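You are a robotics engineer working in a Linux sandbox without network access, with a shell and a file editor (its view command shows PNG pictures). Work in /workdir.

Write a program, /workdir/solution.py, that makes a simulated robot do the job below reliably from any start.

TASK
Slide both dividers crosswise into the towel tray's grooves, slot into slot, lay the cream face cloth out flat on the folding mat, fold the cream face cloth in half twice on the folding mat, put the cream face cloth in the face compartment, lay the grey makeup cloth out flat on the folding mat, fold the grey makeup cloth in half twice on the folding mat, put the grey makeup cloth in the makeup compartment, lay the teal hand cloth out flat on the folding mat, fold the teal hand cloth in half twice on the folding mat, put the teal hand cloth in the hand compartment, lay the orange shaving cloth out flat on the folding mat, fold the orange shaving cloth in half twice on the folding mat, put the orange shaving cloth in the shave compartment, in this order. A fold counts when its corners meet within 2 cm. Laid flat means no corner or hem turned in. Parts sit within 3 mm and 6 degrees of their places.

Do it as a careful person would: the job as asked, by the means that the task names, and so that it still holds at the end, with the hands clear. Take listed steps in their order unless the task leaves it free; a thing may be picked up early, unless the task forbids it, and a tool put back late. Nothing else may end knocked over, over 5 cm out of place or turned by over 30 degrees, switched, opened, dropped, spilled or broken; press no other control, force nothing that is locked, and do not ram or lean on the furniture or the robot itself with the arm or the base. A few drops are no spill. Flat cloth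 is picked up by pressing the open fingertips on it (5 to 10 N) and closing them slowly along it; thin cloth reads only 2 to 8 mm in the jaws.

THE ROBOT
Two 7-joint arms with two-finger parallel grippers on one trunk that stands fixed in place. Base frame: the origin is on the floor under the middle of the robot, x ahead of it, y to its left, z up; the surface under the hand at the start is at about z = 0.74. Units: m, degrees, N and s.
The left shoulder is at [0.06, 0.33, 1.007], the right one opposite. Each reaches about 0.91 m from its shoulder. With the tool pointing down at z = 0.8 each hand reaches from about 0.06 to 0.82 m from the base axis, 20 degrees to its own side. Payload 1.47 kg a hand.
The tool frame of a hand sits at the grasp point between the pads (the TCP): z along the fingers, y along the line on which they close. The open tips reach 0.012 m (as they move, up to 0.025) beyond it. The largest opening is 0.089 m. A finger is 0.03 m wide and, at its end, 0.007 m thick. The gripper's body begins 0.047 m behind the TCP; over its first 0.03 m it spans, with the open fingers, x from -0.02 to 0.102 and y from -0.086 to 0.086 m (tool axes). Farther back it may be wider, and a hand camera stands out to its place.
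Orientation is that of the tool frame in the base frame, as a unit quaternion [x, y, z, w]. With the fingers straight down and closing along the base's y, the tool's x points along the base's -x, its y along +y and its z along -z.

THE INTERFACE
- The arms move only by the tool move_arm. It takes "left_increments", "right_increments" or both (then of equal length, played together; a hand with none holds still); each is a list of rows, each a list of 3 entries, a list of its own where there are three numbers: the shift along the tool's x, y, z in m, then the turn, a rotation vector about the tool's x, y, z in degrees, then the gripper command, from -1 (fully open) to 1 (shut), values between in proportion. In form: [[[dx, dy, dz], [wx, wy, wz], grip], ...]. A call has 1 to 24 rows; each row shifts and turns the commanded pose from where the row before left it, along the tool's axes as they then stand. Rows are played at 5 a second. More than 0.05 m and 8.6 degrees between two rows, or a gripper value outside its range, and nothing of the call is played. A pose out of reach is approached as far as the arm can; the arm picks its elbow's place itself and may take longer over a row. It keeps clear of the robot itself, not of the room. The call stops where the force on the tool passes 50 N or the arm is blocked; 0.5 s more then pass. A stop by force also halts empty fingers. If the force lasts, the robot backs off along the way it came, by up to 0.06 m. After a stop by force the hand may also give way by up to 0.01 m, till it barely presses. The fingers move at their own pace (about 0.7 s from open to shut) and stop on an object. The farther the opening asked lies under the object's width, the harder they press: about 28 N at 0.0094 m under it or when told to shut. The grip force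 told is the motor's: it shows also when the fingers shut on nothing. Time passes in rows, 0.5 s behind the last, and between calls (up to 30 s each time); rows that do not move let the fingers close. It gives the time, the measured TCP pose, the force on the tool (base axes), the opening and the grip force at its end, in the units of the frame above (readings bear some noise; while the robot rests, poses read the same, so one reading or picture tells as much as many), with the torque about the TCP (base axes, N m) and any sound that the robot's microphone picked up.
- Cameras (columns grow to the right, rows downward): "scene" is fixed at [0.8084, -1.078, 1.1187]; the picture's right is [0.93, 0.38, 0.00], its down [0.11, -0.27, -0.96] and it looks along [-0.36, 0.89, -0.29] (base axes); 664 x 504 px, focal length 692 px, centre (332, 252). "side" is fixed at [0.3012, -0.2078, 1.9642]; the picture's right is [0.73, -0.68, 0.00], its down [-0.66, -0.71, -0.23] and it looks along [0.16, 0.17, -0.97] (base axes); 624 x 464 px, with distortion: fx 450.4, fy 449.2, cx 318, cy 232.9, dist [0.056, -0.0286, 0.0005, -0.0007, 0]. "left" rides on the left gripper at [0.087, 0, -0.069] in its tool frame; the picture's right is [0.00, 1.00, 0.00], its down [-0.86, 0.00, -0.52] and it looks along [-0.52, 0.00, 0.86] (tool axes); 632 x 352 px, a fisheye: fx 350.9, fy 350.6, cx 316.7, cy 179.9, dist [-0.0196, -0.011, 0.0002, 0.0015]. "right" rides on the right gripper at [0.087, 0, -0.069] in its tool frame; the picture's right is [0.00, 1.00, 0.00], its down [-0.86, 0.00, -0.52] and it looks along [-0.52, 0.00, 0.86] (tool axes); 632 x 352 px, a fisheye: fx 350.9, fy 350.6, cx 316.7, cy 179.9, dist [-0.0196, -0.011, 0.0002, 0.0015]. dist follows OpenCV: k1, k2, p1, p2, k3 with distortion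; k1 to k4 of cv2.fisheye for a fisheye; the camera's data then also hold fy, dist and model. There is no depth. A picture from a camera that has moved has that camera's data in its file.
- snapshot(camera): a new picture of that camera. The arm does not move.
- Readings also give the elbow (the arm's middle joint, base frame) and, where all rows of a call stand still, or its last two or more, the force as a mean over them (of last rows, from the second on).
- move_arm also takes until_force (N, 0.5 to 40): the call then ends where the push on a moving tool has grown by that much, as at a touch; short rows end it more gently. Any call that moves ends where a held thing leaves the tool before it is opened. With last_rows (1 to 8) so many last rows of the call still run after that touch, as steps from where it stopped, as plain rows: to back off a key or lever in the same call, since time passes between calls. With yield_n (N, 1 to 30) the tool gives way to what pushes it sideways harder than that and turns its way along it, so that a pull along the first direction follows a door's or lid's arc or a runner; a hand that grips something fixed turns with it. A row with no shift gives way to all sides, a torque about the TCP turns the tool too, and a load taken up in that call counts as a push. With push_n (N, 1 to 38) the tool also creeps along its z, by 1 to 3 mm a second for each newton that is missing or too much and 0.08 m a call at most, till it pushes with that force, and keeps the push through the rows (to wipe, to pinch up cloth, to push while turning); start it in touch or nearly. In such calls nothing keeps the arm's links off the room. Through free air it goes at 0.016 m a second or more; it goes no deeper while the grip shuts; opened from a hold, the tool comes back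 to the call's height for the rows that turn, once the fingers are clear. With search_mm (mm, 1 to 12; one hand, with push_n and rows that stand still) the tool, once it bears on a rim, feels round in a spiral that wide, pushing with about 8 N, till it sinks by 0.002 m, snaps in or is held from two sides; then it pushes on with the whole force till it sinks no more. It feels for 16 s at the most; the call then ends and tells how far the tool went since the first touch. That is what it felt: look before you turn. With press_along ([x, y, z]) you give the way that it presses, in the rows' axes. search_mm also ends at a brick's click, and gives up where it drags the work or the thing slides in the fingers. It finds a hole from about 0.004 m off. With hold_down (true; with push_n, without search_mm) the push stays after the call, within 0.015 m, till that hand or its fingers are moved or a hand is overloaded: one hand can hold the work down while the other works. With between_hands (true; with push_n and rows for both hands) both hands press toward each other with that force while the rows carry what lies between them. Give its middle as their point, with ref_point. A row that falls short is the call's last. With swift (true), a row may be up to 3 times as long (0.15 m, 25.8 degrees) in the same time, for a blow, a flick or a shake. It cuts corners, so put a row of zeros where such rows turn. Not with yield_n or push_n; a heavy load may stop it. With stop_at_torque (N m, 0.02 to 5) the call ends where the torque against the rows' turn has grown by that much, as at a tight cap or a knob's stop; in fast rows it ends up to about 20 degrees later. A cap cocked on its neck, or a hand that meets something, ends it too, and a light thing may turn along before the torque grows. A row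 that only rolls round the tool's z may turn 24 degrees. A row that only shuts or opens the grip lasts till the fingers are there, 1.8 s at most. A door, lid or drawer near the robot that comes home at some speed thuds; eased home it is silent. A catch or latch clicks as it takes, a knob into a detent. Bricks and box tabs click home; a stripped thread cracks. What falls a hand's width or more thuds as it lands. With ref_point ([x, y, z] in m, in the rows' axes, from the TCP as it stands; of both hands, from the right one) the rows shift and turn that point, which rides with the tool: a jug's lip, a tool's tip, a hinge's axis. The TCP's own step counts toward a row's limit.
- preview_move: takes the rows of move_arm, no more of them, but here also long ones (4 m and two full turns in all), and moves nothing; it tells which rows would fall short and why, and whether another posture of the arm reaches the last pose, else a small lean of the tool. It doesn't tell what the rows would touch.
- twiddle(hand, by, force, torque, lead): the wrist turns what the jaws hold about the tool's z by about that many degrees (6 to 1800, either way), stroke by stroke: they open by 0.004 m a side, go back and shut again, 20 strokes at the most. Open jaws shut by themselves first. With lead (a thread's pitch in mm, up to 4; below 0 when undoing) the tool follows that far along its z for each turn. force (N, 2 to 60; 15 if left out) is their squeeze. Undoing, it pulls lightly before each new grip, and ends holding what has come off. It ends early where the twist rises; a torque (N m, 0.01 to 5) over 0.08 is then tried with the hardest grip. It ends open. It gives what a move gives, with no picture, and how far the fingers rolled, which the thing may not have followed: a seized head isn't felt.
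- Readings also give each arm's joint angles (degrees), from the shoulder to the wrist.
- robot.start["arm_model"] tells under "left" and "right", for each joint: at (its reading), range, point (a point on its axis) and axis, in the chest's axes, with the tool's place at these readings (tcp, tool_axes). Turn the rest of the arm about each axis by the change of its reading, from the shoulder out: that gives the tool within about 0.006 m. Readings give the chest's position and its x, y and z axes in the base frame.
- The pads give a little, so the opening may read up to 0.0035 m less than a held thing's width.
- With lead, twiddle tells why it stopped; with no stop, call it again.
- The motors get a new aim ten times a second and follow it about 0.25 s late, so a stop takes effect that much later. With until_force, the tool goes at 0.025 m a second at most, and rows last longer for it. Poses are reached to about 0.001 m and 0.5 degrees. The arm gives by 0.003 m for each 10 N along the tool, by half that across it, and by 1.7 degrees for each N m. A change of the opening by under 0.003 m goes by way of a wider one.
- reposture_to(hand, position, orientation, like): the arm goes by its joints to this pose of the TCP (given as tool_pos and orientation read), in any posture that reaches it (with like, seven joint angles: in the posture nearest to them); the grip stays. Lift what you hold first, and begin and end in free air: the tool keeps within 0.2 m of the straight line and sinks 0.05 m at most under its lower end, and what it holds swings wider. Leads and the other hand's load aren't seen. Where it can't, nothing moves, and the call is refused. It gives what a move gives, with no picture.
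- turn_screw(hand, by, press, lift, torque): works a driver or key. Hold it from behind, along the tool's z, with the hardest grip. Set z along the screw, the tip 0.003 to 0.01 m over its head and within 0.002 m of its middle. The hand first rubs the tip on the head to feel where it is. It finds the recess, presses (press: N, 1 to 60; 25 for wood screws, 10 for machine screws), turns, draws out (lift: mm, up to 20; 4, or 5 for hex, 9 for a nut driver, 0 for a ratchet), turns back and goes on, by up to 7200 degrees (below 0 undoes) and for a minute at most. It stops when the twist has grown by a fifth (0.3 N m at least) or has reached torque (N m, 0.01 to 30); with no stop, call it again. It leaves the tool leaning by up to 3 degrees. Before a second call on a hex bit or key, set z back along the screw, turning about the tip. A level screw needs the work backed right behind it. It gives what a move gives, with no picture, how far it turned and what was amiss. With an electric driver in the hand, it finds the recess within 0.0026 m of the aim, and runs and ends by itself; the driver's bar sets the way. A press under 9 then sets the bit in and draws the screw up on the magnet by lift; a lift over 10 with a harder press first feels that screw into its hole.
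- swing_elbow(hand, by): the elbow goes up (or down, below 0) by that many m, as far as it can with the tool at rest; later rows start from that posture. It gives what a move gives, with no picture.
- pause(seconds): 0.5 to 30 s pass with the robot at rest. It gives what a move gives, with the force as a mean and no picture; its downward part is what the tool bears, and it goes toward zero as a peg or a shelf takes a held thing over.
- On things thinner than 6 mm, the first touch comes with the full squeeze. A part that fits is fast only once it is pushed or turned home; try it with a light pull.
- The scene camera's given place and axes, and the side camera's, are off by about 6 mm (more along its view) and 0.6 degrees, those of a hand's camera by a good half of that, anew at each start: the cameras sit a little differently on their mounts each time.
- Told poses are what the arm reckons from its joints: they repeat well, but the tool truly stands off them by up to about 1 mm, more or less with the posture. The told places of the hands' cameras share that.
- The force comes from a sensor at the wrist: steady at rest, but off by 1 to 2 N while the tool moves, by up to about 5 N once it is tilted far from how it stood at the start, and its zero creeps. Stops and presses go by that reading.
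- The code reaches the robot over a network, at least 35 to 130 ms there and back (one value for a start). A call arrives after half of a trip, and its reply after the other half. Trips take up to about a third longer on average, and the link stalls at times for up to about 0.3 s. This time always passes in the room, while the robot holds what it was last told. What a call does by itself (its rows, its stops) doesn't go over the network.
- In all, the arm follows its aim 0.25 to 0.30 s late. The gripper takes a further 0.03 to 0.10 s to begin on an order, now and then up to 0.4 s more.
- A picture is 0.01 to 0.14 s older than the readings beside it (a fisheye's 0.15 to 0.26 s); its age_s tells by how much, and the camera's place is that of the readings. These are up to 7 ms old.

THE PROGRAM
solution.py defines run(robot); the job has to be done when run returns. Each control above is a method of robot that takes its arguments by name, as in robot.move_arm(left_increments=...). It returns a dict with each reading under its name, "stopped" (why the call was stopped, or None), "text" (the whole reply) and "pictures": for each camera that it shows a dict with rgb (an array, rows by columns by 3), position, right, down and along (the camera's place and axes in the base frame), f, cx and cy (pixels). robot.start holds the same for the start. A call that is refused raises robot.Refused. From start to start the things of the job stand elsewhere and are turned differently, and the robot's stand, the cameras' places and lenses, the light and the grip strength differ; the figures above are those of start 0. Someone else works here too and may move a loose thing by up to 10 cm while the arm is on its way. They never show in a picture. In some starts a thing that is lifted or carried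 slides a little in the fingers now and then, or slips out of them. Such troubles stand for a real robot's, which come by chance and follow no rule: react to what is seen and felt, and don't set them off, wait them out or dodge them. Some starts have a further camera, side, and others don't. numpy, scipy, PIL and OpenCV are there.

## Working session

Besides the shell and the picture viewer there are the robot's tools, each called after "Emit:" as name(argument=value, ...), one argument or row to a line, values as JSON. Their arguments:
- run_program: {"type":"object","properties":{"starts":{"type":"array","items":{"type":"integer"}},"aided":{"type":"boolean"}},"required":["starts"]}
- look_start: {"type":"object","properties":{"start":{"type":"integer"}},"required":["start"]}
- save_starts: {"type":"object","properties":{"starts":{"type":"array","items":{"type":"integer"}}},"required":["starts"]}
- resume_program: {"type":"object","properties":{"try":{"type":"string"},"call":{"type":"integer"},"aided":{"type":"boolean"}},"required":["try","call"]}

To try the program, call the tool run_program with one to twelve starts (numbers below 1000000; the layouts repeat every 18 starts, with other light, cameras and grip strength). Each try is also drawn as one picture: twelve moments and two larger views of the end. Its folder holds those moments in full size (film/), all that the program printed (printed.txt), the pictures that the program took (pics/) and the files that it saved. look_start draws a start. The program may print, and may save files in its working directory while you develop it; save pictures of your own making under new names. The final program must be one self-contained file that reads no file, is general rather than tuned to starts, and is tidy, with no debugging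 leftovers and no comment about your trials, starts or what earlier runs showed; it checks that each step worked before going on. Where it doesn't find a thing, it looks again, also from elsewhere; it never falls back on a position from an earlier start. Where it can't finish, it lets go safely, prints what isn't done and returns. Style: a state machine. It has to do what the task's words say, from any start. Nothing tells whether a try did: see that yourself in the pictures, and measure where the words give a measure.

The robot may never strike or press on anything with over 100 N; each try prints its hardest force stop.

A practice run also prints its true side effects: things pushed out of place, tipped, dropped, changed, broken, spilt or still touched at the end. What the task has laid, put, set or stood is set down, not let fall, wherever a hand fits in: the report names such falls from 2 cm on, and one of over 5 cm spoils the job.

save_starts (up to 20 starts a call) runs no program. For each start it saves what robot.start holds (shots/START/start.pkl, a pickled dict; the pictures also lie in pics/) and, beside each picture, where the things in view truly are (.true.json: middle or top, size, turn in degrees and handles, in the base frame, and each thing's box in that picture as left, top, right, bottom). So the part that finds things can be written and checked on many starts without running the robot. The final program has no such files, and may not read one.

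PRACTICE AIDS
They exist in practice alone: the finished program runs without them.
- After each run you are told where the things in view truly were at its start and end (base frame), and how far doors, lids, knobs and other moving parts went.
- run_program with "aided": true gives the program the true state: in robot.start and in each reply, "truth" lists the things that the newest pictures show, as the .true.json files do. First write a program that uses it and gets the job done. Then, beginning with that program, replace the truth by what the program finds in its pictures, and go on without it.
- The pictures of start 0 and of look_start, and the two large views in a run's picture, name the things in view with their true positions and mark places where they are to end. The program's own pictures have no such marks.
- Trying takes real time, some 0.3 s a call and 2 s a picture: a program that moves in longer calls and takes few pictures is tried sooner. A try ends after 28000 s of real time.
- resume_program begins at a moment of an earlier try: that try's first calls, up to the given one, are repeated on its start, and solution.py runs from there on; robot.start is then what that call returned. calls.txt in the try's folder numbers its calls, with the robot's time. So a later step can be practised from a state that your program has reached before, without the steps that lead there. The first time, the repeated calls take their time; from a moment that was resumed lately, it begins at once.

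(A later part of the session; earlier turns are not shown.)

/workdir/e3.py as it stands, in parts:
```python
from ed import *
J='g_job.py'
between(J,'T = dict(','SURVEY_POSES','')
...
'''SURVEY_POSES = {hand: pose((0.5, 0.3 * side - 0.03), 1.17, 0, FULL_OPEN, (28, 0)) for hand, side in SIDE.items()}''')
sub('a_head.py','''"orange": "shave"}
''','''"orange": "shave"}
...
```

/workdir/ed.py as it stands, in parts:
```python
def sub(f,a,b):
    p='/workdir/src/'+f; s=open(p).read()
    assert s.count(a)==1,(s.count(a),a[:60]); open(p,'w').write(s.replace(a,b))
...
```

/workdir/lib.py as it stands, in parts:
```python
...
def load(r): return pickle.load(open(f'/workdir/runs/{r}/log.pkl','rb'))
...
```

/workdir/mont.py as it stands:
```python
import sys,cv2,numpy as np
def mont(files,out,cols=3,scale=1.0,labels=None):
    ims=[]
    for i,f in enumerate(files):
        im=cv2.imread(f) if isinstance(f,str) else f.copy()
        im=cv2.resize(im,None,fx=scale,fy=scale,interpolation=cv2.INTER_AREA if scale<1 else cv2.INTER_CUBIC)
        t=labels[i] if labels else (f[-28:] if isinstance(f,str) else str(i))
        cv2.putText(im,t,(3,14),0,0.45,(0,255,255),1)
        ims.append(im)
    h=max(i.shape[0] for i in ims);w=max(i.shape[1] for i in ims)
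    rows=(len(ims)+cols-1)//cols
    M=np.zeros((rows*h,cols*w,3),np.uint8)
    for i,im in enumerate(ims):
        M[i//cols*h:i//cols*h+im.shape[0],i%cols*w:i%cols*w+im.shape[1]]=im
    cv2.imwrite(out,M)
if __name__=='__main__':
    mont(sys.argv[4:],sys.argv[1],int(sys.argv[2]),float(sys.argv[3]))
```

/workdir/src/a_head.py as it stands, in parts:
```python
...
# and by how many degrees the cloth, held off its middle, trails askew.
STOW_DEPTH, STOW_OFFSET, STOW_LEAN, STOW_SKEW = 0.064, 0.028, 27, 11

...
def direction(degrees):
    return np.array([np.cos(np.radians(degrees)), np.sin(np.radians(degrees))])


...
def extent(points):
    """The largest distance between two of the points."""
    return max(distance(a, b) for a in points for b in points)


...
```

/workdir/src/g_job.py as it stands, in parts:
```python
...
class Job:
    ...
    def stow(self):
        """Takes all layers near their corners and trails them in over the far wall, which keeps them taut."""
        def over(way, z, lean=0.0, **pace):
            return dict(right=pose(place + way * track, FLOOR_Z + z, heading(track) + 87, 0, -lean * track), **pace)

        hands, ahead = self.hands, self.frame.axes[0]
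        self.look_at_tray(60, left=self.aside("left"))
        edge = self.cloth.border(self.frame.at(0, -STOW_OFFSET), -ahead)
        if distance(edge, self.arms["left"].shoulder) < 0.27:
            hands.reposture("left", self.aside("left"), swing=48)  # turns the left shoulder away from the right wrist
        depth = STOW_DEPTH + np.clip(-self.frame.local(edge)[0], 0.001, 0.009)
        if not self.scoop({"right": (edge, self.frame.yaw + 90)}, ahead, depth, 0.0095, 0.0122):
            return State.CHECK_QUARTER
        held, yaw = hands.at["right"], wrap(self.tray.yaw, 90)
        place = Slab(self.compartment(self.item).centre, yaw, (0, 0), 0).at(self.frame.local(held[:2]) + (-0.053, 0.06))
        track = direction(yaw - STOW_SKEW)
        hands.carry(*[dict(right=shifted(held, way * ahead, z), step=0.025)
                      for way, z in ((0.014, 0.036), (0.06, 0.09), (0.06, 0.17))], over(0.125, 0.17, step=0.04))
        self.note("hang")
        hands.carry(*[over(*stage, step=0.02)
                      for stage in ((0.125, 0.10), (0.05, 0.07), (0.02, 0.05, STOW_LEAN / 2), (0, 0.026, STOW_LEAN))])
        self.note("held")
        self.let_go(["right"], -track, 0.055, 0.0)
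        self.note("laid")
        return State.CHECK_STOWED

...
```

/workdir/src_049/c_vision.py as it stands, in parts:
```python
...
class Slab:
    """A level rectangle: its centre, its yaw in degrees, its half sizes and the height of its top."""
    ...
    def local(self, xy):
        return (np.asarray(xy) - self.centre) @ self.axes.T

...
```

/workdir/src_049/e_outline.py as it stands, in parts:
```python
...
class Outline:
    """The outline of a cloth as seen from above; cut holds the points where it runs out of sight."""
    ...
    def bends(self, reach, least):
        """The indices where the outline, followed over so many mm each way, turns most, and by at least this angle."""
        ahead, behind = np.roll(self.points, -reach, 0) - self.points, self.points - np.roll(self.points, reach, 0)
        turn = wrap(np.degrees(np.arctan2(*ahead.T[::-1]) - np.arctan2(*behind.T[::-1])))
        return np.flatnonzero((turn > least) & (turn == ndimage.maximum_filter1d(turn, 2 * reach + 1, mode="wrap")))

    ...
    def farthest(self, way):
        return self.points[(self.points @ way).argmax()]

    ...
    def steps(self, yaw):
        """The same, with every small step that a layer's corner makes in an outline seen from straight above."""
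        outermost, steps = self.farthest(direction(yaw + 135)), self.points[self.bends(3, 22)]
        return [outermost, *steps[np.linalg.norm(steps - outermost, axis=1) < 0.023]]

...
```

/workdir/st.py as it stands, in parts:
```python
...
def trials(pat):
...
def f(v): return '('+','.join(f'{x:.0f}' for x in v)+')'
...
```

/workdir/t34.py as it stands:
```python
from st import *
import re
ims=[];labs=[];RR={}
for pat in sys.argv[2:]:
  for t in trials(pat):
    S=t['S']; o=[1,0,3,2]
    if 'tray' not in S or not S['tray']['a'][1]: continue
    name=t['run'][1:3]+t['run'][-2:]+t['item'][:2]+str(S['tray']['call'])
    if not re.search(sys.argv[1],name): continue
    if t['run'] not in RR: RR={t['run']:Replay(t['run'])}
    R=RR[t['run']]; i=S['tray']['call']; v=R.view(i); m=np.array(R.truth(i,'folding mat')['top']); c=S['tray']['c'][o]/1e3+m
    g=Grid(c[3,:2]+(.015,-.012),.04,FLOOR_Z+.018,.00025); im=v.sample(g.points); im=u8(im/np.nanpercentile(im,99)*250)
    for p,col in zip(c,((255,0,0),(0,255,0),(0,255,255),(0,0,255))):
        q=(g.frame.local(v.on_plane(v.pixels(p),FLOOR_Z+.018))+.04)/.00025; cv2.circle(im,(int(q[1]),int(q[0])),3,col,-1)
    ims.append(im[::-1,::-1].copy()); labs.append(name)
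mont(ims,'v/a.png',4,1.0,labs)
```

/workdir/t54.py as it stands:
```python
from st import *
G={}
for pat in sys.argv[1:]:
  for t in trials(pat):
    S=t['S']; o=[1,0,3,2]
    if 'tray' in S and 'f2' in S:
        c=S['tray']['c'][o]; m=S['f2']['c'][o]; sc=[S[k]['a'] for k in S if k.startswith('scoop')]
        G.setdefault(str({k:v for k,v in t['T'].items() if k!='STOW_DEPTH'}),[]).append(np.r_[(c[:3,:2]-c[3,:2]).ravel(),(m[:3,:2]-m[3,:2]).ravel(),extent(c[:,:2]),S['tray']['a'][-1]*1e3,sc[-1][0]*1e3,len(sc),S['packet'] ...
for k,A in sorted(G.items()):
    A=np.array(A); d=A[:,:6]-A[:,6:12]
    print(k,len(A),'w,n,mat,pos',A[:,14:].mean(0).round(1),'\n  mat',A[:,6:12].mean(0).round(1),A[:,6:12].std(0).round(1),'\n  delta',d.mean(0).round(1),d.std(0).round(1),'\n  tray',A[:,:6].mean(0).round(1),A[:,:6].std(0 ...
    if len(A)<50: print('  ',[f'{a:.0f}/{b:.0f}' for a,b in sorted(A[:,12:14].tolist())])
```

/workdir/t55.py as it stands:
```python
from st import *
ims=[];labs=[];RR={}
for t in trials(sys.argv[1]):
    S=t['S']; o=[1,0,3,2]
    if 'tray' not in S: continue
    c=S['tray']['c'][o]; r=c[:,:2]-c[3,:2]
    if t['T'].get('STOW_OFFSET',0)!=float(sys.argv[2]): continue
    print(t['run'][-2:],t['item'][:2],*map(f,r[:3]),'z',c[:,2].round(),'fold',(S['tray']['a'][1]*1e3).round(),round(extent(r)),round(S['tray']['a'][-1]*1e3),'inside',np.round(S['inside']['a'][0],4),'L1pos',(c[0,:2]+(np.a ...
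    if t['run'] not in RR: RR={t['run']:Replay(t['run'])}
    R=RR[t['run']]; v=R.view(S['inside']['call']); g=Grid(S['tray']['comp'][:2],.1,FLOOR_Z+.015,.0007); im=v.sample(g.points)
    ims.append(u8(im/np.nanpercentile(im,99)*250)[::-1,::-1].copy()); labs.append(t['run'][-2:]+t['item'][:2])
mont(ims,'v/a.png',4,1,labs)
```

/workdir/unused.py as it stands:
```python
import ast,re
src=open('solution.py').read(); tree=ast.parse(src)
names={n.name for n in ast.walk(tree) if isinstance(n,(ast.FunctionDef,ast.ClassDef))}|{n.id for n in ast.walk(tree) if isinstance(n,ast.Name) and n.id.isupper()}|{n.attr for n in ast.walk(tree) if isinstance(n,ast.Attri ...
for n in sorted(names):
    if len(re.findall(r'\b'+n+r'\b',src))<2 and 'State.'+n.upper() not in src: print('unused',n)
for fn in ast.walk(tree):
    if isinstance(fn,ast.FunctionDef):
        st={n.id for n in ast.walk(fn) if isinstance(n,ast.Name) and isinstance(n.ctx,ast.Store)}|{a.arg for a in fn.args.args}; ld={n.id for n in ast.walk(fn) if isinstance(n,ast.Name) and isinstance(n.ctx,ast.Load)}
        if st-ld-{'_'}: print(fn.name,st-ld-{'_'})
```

```bash
cd /workdir; python t54.py 051; python t55.py 051 .028
```

```text
{'STOW_OFFSET': 0.019} 24 w,n,mat,pos [16.2  3.  14.9 -3.   3.8] 
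  mat [ 4.1  1.   2.7  9.9 -3.9  7.6] [3.1 2.3 4.  2.8 6.3 2.6] 
  delta [-12.5   3.2  -6.4   2.6   2.    4. ] [6.1 3.2 5.6 3.6 2.4 2.2] 
  tray [-8.4  4.2 -3.7 12.5 -1.9 11.7] [6.6 3.8 7.  4.8 6.6 3.8] L2-L1 8.3 L3-L1 7.5 3.6 dL3-L1 3.1
   ['11/15', '12/11', '13/14', '14/17', '15/16', '15/19', '15/17', '16/17', '16/15', '16/14', '16/24', '17/21', '17/21', '17/21', '18/21', '18/20', '18/19', '19/20', '20/23', '22/23', '22/20', '23/28', '23/24', '26/15']
{'STOW_OFFSET': 0.028} 24 w,n,mat,pos [16.4  3.  14.7 -2.4  2.6] 
  mat [ 4.3  1.2  3.2  9.6 -3.8  7.4] [4.4 3.3 4.1 2.4 2.6 3.1] 
  delta [-7.7  3.5 -4.3  2.4  2.7  4.2] [6.9 3.7 5.9 3.2 2.  1.4] 
  tray [-3.4  4.7 -1.  12.  -1.  11.6] [7.3 4.3 6.8 3.5 2.6 3.8] L2-L1 7.3 L3-L1 6.9 3.8 dL3-L1 3.9
   ['12/14', '12/13', '12/15', '12/14', '13/14', '13/15', '13/16', '13/12', '14/16', '14/16', '14/14', '15/18', '15/18', '15/17', '16/17', '16/18', '16/19', '16/19', '17/18', '20/19', '20/23', '21/25', '22/10', '24/28']
98 cr (-12,2) (-7,11) (-3,9) z [ 5.  9. 17. 23.] fold [119.  -6.] 13 16 inside [-0.014  0.016] L1pos [-67.  62.]
98 te (-10,2) (-4,11) (-2,9) z [ 5. 11. 17. 23.] fold [121.  -8.] 12 14 inside [-0.012  0.016] L1pos [-66.  64.]
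99 gr (4,4) (-3,8) (-1,16) z [ 5.  9. 16. 22.] fold [124. -13.] 16 18 inside [-0.003  0.017] L1pos [-50.  67.]
99 or (-7,4) (-4,10) (-1,15) z [ 5.  9. 15. 23.] fold [124.  -7.] 15 17 inside [-0.005  0.017] L1pos [-62.  63.]
00 cr (-6,2) (-5,8) (-1,12) z [ 5. 11. 16. 23.] fold [127.   1.] 12 15 inside [-0.014  0.017] L1pos [-67.  60.]
00 te (8,20) (10,22) (2,20) z [ 5. 11. 15. 22.] fold [134.  16.] 24 28 inside [-0.013  0.016] L1pos [-64.  63.]
01 gr (4,7) (2,13) (-1,11) z [ 5. 10. 16. 22.] fold [128.  -2.] 13 12 inside [-0.009  0.017] L1pos [-60.  67.]
01 or (7,8) (2,14) (0,12) z [ 5. 11. 16. 24.] fold [127.  -3.] 14 16 inside [-0.01   0.016] L1pos [-53.  66.]
02 cr (3,4) (3,9) (-11,7) z [ 5. 10. 11. 24.] fold [128.  -4.] 14 14 inside [-0.017  0.017] L1pos [-58.  62.]
02 te (8,5) (4,15) (0,9) z [ 5. 11. 15. 24.] fold [131. -12.] 16 17 inside [-0.011  0.016] L1pos [-53.  67.]
03 gr (-6,1) (2,12) (0,8) z [ 5. 11. 16. 26.] fold [120.  -7.] 14 16 inside [-0.006  0.016] L1pos [-61.  65.]
03 or (-10,2) (-4,11) (0,13) z [ 5. 10. 16. 23.] fold [124.  -6.] 15 18 inside [-0.007  0.017] L1pos [-65.  62.]
04 cr (-17,6) (-15,13) (-1,14) z [ 6. 10. 17. 23.] fold [120.  -5.] 20 19 inside [-0.012  0.016] L1pos [-69.  58.]
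04 te (1,7) (-1,13) (0,8) z [ 5. 10. 16. 22.] fold [125.   0.] 13 15 inside [-0.014  0.016] L1pos [-66.  64.]
05 gr (3,7) (-4,17) (2,15) z [ 5.  9. 16. 24.] fold [126.  -2.] 17 18 inside [-0.005  0.016] L1pos [-63.  65.]
05 or (3,4) (0,13) (-1,12) z [ 5. 10. 15. 25.] fold [129.   1.] 13 14 inside [-0.011  0.016] L1pos [-61.  59.]
06 cr (-15,4) (-11,11) (1,16) z [ 5. 10. 16. 24.] fold [121.   5.] 20 23 inside [-0.011  0.016] L1pos [-69.  54.]
06 te (-6,9) (7,20) (2,14) z [ 7. 12. 15. 23.] fold [124.  -6.] 21 25 inside [-0.011  0.016] L1pos [-58.  65.]
07 gr (-5,-4) (14,8) (-3,8) z [ 5.  9. 10. 21.] fold [124. -21.] 22 10 inside [-0.005  0.017] L1pos [-50.  64.]
07 or (0,0) (10,10) (-4,2) z [ 6.  9. 15. 26.] fold [131. -13.] 16 19 inside [-0.002  0.016] L1pos [-45.  70.]
08 cr (-11,5) (-9,10) (1,14) z [ 5. 10. 16. 23.] fold [119.  -3.] 15 18 inside [-0.011  0.016] L1pos [-65.  64.]
08 te (-5,4) (1,10) (0,12) z [ 5. 11. 17. 26.] fold [124.  -9.] 12 13 inside [-0.012  0.016] L1pos [-61.  65.]
09 gr (-12,2) (-8,8) (-1,14) z [ 5. 11. 16. 24.] fold [124.  -2.] 16 19 inside [-0.007  0.017] L1pos [-71.  62.]
09 or (0,8) (-5,11) (-3,9) z [ 5. 10. 16. 22.] fold [127.  -2.] 12 14 inside [-0.01   0.016] L1pos [-59.  67.]
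```

View /workdir/v/a.png

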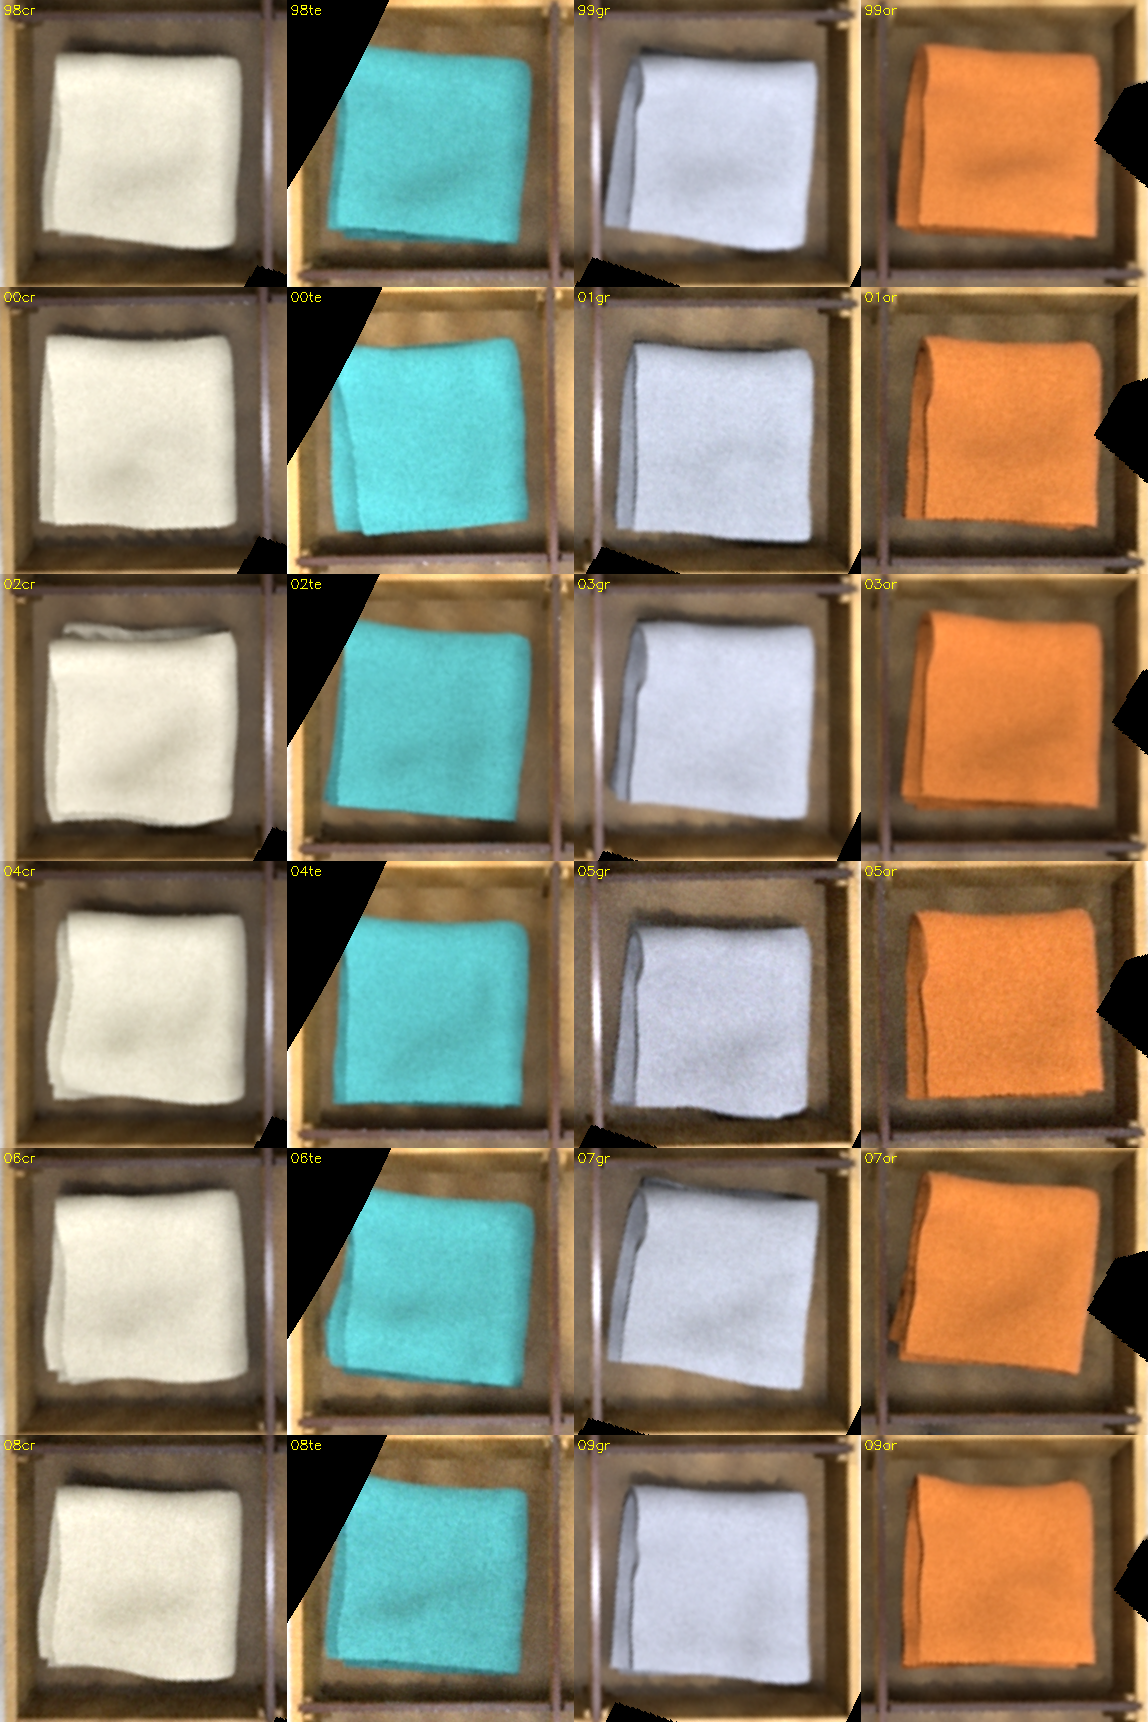

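```bash
cd /workdir; cat > t56.py <<'E'
from st import *
for pat in sys.argv[1:]:
  for t in trials(pat):
    S=t['S']; o=[1,0,3,2]
    if 'tray' in S and 'f2' in S and t['T'].get('STOW_OFFSET',0)<.03:
        c=S['tray']['c'][o]; m=S['f2']['c'][o]; h=S['CHECK_HALF']['c']; g=np.array(S['gaps']['a'][0])*1e3
        if extent(c[:,:2])>17.5 or np.linalg.norm(g,axis=1).max()>19.5 or S['packet']['a'][-1]>.0195 or c[3,2]>29:
            print(t['run'][-2:],t['item'][:2],t['T'].get('STOW_OFFSET'),'f1',f(g[0]),f(g[1]),round(np.linalg.norm(g,axis=1).max()),'mat',*map(f,m[:3,:2]-m[3,:2]),round(extent(m[:,:2])),round(S['packet']['a'][-1]*1e3),'tray',*map(f,c[:3,:2]-c[3,:2]),'z',round(c[3,2]),round(extent(c[:,:2])),round(S['tray']['a'][-1]*1e3),S['tray']['call'])
E
python t56.py 050 051; sed -i "s/not S\['tray'\]\['a'\]\[1\]/not S['tray']['a'][0]/" t34.py; python t34.py '5107gr|5103te|5108or|5106or|5101cr|5104gr|5104cr|5105te' 051
```

```text
87 te 0.028 f1 (-5,6) (-5,9) 10 mat (9,14) (5,20) (-2,15) 21 20 tray (-10,14) (-9,20) (-2,20) z 22 22 23 351
89 cr 0.028 f1 (-12,-7) (-5,10) 14 mat (15,6) (1,11) (-2,12) 18 15 tray (13,11) (-1,14) (1,16) z 30 17 21 139
98 or 0.019 f1 (-1,8) (-8,10) 13 mat (3,1) (1,10) (-3,6) 10 10 tray (-14,4) (-1,16) (-2,11) z 26 18 21 337
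99 cr 0.019 f1 (-2,11) (-9,10) 13 mat (6,0) (5,8) (-1,11) 13 13 tray (-12,2) (-11,7) (1,15) z 23 18 19 133
00 te 0.028 f1 (0,11) (0,11) 11 mat (9,4) (8,11) (1,14) 14 15 tray (8,20) (10,22) (2,20) z 22 24 28 278
00 or 0.019 f1 (1,10) (-6,10) 12 mat (4,-5) (4,4) (-1,11) 17 15 tray (-11,0) (-8,6) (-1,15) z 23 18 20 353
01 cr 0.019 f1 (1,14) (-20,14) 25 mat (-5,-1) (-6,11) (-19,2) 19 20 tray (-22,-5) (-17,6) (-20,2) z 43 23 28 130
01 te 0.019 f1 (-3,11) (-12,12) 17 mat (2,3) (-2,13) (-10,5) 13 19 tray (-4,2) (-6,11) (-4,6) z 31 13 14 267
03 te 0.019 f1 (0,11) (-10,11) 15 mat (4,4) (6,13) (-4,6) 14 18 tray (-10,6) (13,18) (3,9) z 22 26 15 273
04 cr 0.028 f1 (-1,10) (-9,12) 15 mat (2,7) (1,15) (-4,10) 15 18 tray (-17,6) (-15,13) (-1,14) z 23 20 19 168
04 gr 0.019 f1 (-0,7) (-4,8) 9 mat (1,1) (0,9) (-13,7) 15 16 tray (-16,1) (-5,11) (-11,11) z 44 16 24 231
04 or 0.019 f1 (-2,12) (-2,14) 14 mat (8,3) (6,12) (1,6) 13 16 tray (-7,9) (-1,20) (0,11) z 25 20 23 369
05 te 0.019 f1 (-3,8) (-15,9) 17 mat (2,1) (-6,6) (-13,9) 17 20 tray (7,9) (-6,8) (-9,9) z 34 16 14 398
06 cr 0.028 f1 (-1,8) (-7,9) 12 mat (3,4) (3,11) (-2,10) 11 12 tray (-15,4) (-11,11) (1,16) z 24 20 23 150
06 te 0.028 f1 (2,10) (-5,14) 15 mat (4,4) (4,10) (0,11) 11 18 tray (-6,9) (7,20) (2,14) z 23 21 25 329
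06 or 0.019 f1 (-5,9) (-4,10) 11 mat (10,3) (6,13) (9,13) 16 14 tray (2,11) (8,21) (11,20) z 22 23 24 396
07 gr 0.028 f1 (16,16) (-13,16) 23 mat (-7,-6) (11,8) (-7,5) 23 23 tray (-5,-4) (14,8) (-3,8) z 21 22 10 197
07 or 0.028 f1 (15,6) (-11,17) 21 mat (-8,-8) (9,5) (-9,-1) 21 22 tray (0,0) (10,10) (-4,2) z 26 16 19 356
08 gr 0.019 f1 (-1,11) (-5,12) 13 mat (7,4) (9,14) (3,9) 17 22 tray (1,9) (8,20) (3,13) z 21 22 23 213
08 or 0.019 f1 (-3,11) (-4,11) 12 mat (5,1) (5,12) (8,12) 14 14 tray (1,12) (7,19) (12,18) z 18 22 20 346
09 cr 0.019 f1 (-2,10) (-9,12) 15 mat (3,-1) (1,8) (-5,6) 11 11 tray (-16,-1) (-9,12) (-1,11) z 26 19 20 133
```

View /workdir/v/a.png

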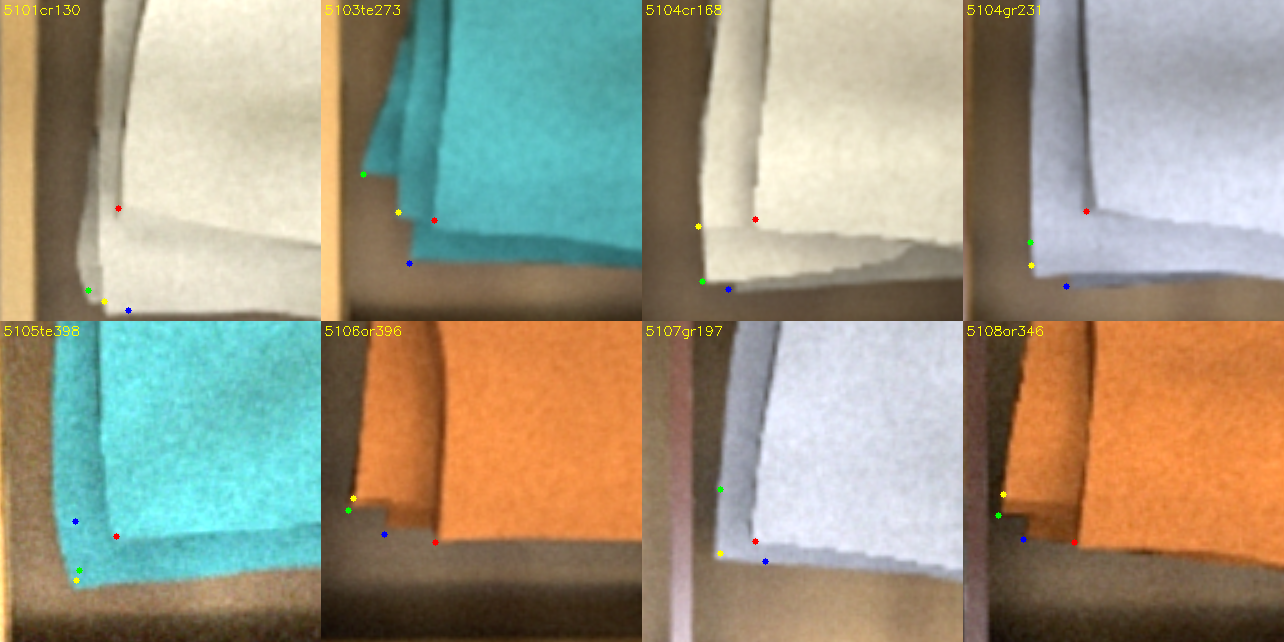

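```bash
cd /workdir; python mk3.py 039 040 041 043 050 051; cat > t57.py <<'E'
from lib import *
D=pickle.load(open('cache3.pkl','rb')); Y=np.array([extent(d['c'][:,:2])*1e3 for d in D])
def gap(d,reach,least,win):
    O=Outline(d['pts'][1],0,0,[]); o=O.farthest(direction(d['yaw']+135)); s=O.points[O.bends(reach,least)]
    seen=Slab(d['top'],d['yaw'],(0,0),0).local([*O.steps(d['yaw']),*s[np.linalg.norm(s-o,axis=1)<win]])
    return extent([(0,0),*seen,(seen[:,0].min(),-.002),(0,seen[:,1].max())])*1e3
G0=np.array([gap(d,3,22,0) for d in D]); print((G0<19.5).sum(),[(D[i]['name'],Y[i].round(1),G0[i].round(1)) for i in np.flatnonzero((G0<19.5)&(Y>=19.8))])
for a in ((3,22,.03),(3,22,.04),(3,35,.04),(3,45,.04),(4,45,.04),(3,35,.05)):
    G=np.array([gap(d,*a) for d in D]); print(a,[(D[i]['name'],round(Y[i])) for i in np.flatnonzero((G0<19.5)&(G>=19.5))])
E
python t57.py | sed 's/np.float64//g'
```

```text
234
169 [('4379or349', (23.1), (17.6)), ('5088te267', (22.2), (15.9)), ('5103te273', (25.9), (14.7)), ('5104cr168', (19.8), (19.0)), ('5107gr197', (22.5), (10.3))]
(3, 22, 0.03) [('3945or467', 13), ('5103te273', 26)]
(3, 22, 0.04) [('3945or467', 13), ('4376cr157', 16), ('5097cr134', 18), ('5103te273', 26)]
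(3, 35, 0.04) [('3945or467', 13), ('5103te273', 26)]
(3, 45, 0.04) [('3945or467', 13), ('5103te273', 26)]
(4, 45, 0.04) [('5103te273', 26)]
(3, 35, 0.05) [('3945or467', 13), ('5100cr141', 12), ('5103te273', 26)]
```

```bash
cd /workdir; python - <<'E'
from ed import *
sub('e_outline.py','axis=1) < 0.023]]','axis=1) < 0.033]]')
sub('a_head.py','0.064, 0.028, 27, 11','0.064, 0.028, 27, 9')
sub('g_job.py','(-0.053, 0.06))','(-0.054, 0.055))')
E
./b.sh; python unused.py; cp solution.py final_052.py; sed -n 22,42p solution.py; sed -n '/def stow(/,/def review/p' solution.py; awk 'length>125' solution.py
```

```text
built ok 1603 lines
GRIP_OFFSET = {"short": 0.0, "long": 0.025}
CLOTH_SIDE, CORNER_GAP, REFOLDS = 0.255, 0.0195, 6
COMPARTMENTS = {"cream": "face", "grey": "makeup", "teal": "hand", "orange": "shave"}

# Where a divider's leading end is dipped, try after try: ahead of its seat and to the left of it.
DIP_OFFSETS = ((-0.0035, -0.0016), (-0.0045, -0.0036), (-0.0045, 0.0), (-0.0028, -0.0016), (-0.005, -0.005),
               (-0.006, -0.0016), (-0.003, 0.0018))

# For each fold: how deep the hem is taken, how far beyond the fingertips it lies once smoothed out,
# and how far to the side it is laid to make up for the shift of the upper layers in the next step.
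HALF_DEPTH, HALF_OVERHANG, HALF_LEAD = 0.022, {"left": 0.006, "right": 0.010}, 0.009
QUARTER_DEPTH, QUARTER_OVERHANG, QUARTER_LEAD = 0.0345, 0.020, -0.0055

# For stowing: how deep and how far from its corners the folded cloth is taken, how far the hand leans as it lets go,
# and by how many degrees the cloth, held off its middle, trails askew.
STOW_DEPTH, STOW_OFFSET, STOW_LEAN, STOW_SKEW = 0.064, 0.028, 27, 9

# Colours relative to the table: log brightness, red over green, yellow over blue.
TONES = {
    "table": (-0.10, 0.00, 0.00), "mat": (-0.80, -0.11, -0.28), "tray": (-0.45, 0.22, 0.45),
    "cream": (-0.10, 0.03, 0.115), "grey": (-0.50, -0.025, -0.135), "teal": (-0.55, -0.67, -0.41),
    def stow(self):
        """Takes all layers near their corners and trails them in over the far wall, which keeps them taut."""
        def over(way, z, lean=0.0, **pace):
            return dict(right=pose(place + way * track, FLOOR_Z + z, heading(track) + 87, 0, -lean * track), **pace)

        hands, ahead = self.hands, self.frame.axes[0]
        self.look_at_tray(60, left=self.aside("left"))
        edge = self.cloth.border(self.frame.at(0, -STOW_OFFSET), -ahead)
        if distance(edge, self.arms["left"].shoulder) < 0.27:
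            hands.reposture("left", self.aside("left"), swing=48)  # turns the left shoulder away from the right wrist
        depth = STOW_DEPTH + np.clip(-self.frame.local(edge)[0], 0.001, 0.009)
        if not self.scoop({"right": (edge, self.frame.yaw + 90)}, ahead, depth, 0.0095, 0.0122):
            return State.CHECK_QUARTER
        held, yaw = hands.at["right"], wrap(self.tray.yaw, 90)
        place = Slab(self.compartment(self.item).centre, yaw, (0, 0), 0).at(self.frame.local(held[:2]) + (-0.054, 0.055))
        track = direction(yaw - STOW_SKEW)
        hands.carry(*[dict(right=shifted(held, way * ahead, z), step=0.025)
                      for way, z in ((0.014, 0.036), (0.06, 0.09), (0.06, 0.17))], over(0.125, 0.17, step=0.04))
        hands.carry(*[over(*stage, step=0.02)
                      for stage in ((0.125, 0.10), (0.05, 0.07), (0.02, 0.05, STOW_LEAN / 2), (0, 0.026, STOW_LEAN))])
        self.let_go(["right"], -track, 0.055, 0.0)
        return State.CHECK_STOWED

    def lies_inside(self, colour, view):
        """The outline of a cloth that lies wholly within its compartment, or None."""
        room = self.compartment(colour)
        cloth = self.eyes.cloth(colour, [view], room.centre, 0.16, RIM_Z - 0.005)
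        return cloth if cloth and room.outside(cloth.points).max() < 0.004 and cloth.area > 0.012 else None

    def look_down(self, toward, az):
        """The view and the outline of the stowed cloth from straight above its corner that points toward an azimuth."""
        corner = self.cloth.farthest(direction(toward))
        view, = self.eyes.look("right", right=camera_pose(corner + 0.015 * direction(toward), FLOOR_Z + 0.24, az, 14))
        return view, self.eyes.cloth(self.item, [view], corner, 0.14, FLOOR_Z + 0.012) or self.cloth

    def check_stowed(self):
        """Sees that the cloth lies in its compartment and that its corners still meet."""
        self.cloth, yaw = self.lies_inside(self.item, self.look_at_tray(60)), wrap(self.tray.yaw, 90)
        self.places[self.item] = self.compartment(self.item).centre
        if not self.cloth:
            return State.FIND_CLOTH
        far_left = self.look_down(yaw + 45, 45)[1].farthest(direction(yaw + 15))
        view, near = self.look_down(yaw + 135, 90)
        tips = near.steps(yaw)
        top = top_corner(view, tips[0], (direction(yaw), direction(yaw - 90)), FLOOR_Z + 0.022)
        self.handle = "right", tips[0] if top is None else top, FLOOR_Z + 0.018
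        fold, *seen = Slab(self.handle[1], yaw, (0, 0), 0).local([far_left, *tips])
        # Lower layers that have slid show at the far fold; their corners then lie that much farther in.
        nearest, leftmost, slid = np.min(seen, 0)[0], np.max(seen, 0)[1], max(2 * fold[0] - CLOTH_SIDE, 0)
        covered = (nearest, -0.002), (0, leftmost), (slid, leftmost / 2)
        return self.judged(extent([(0, 0), *seen, *covered]), State.NEXT_ITEM)

    def review(self):
```

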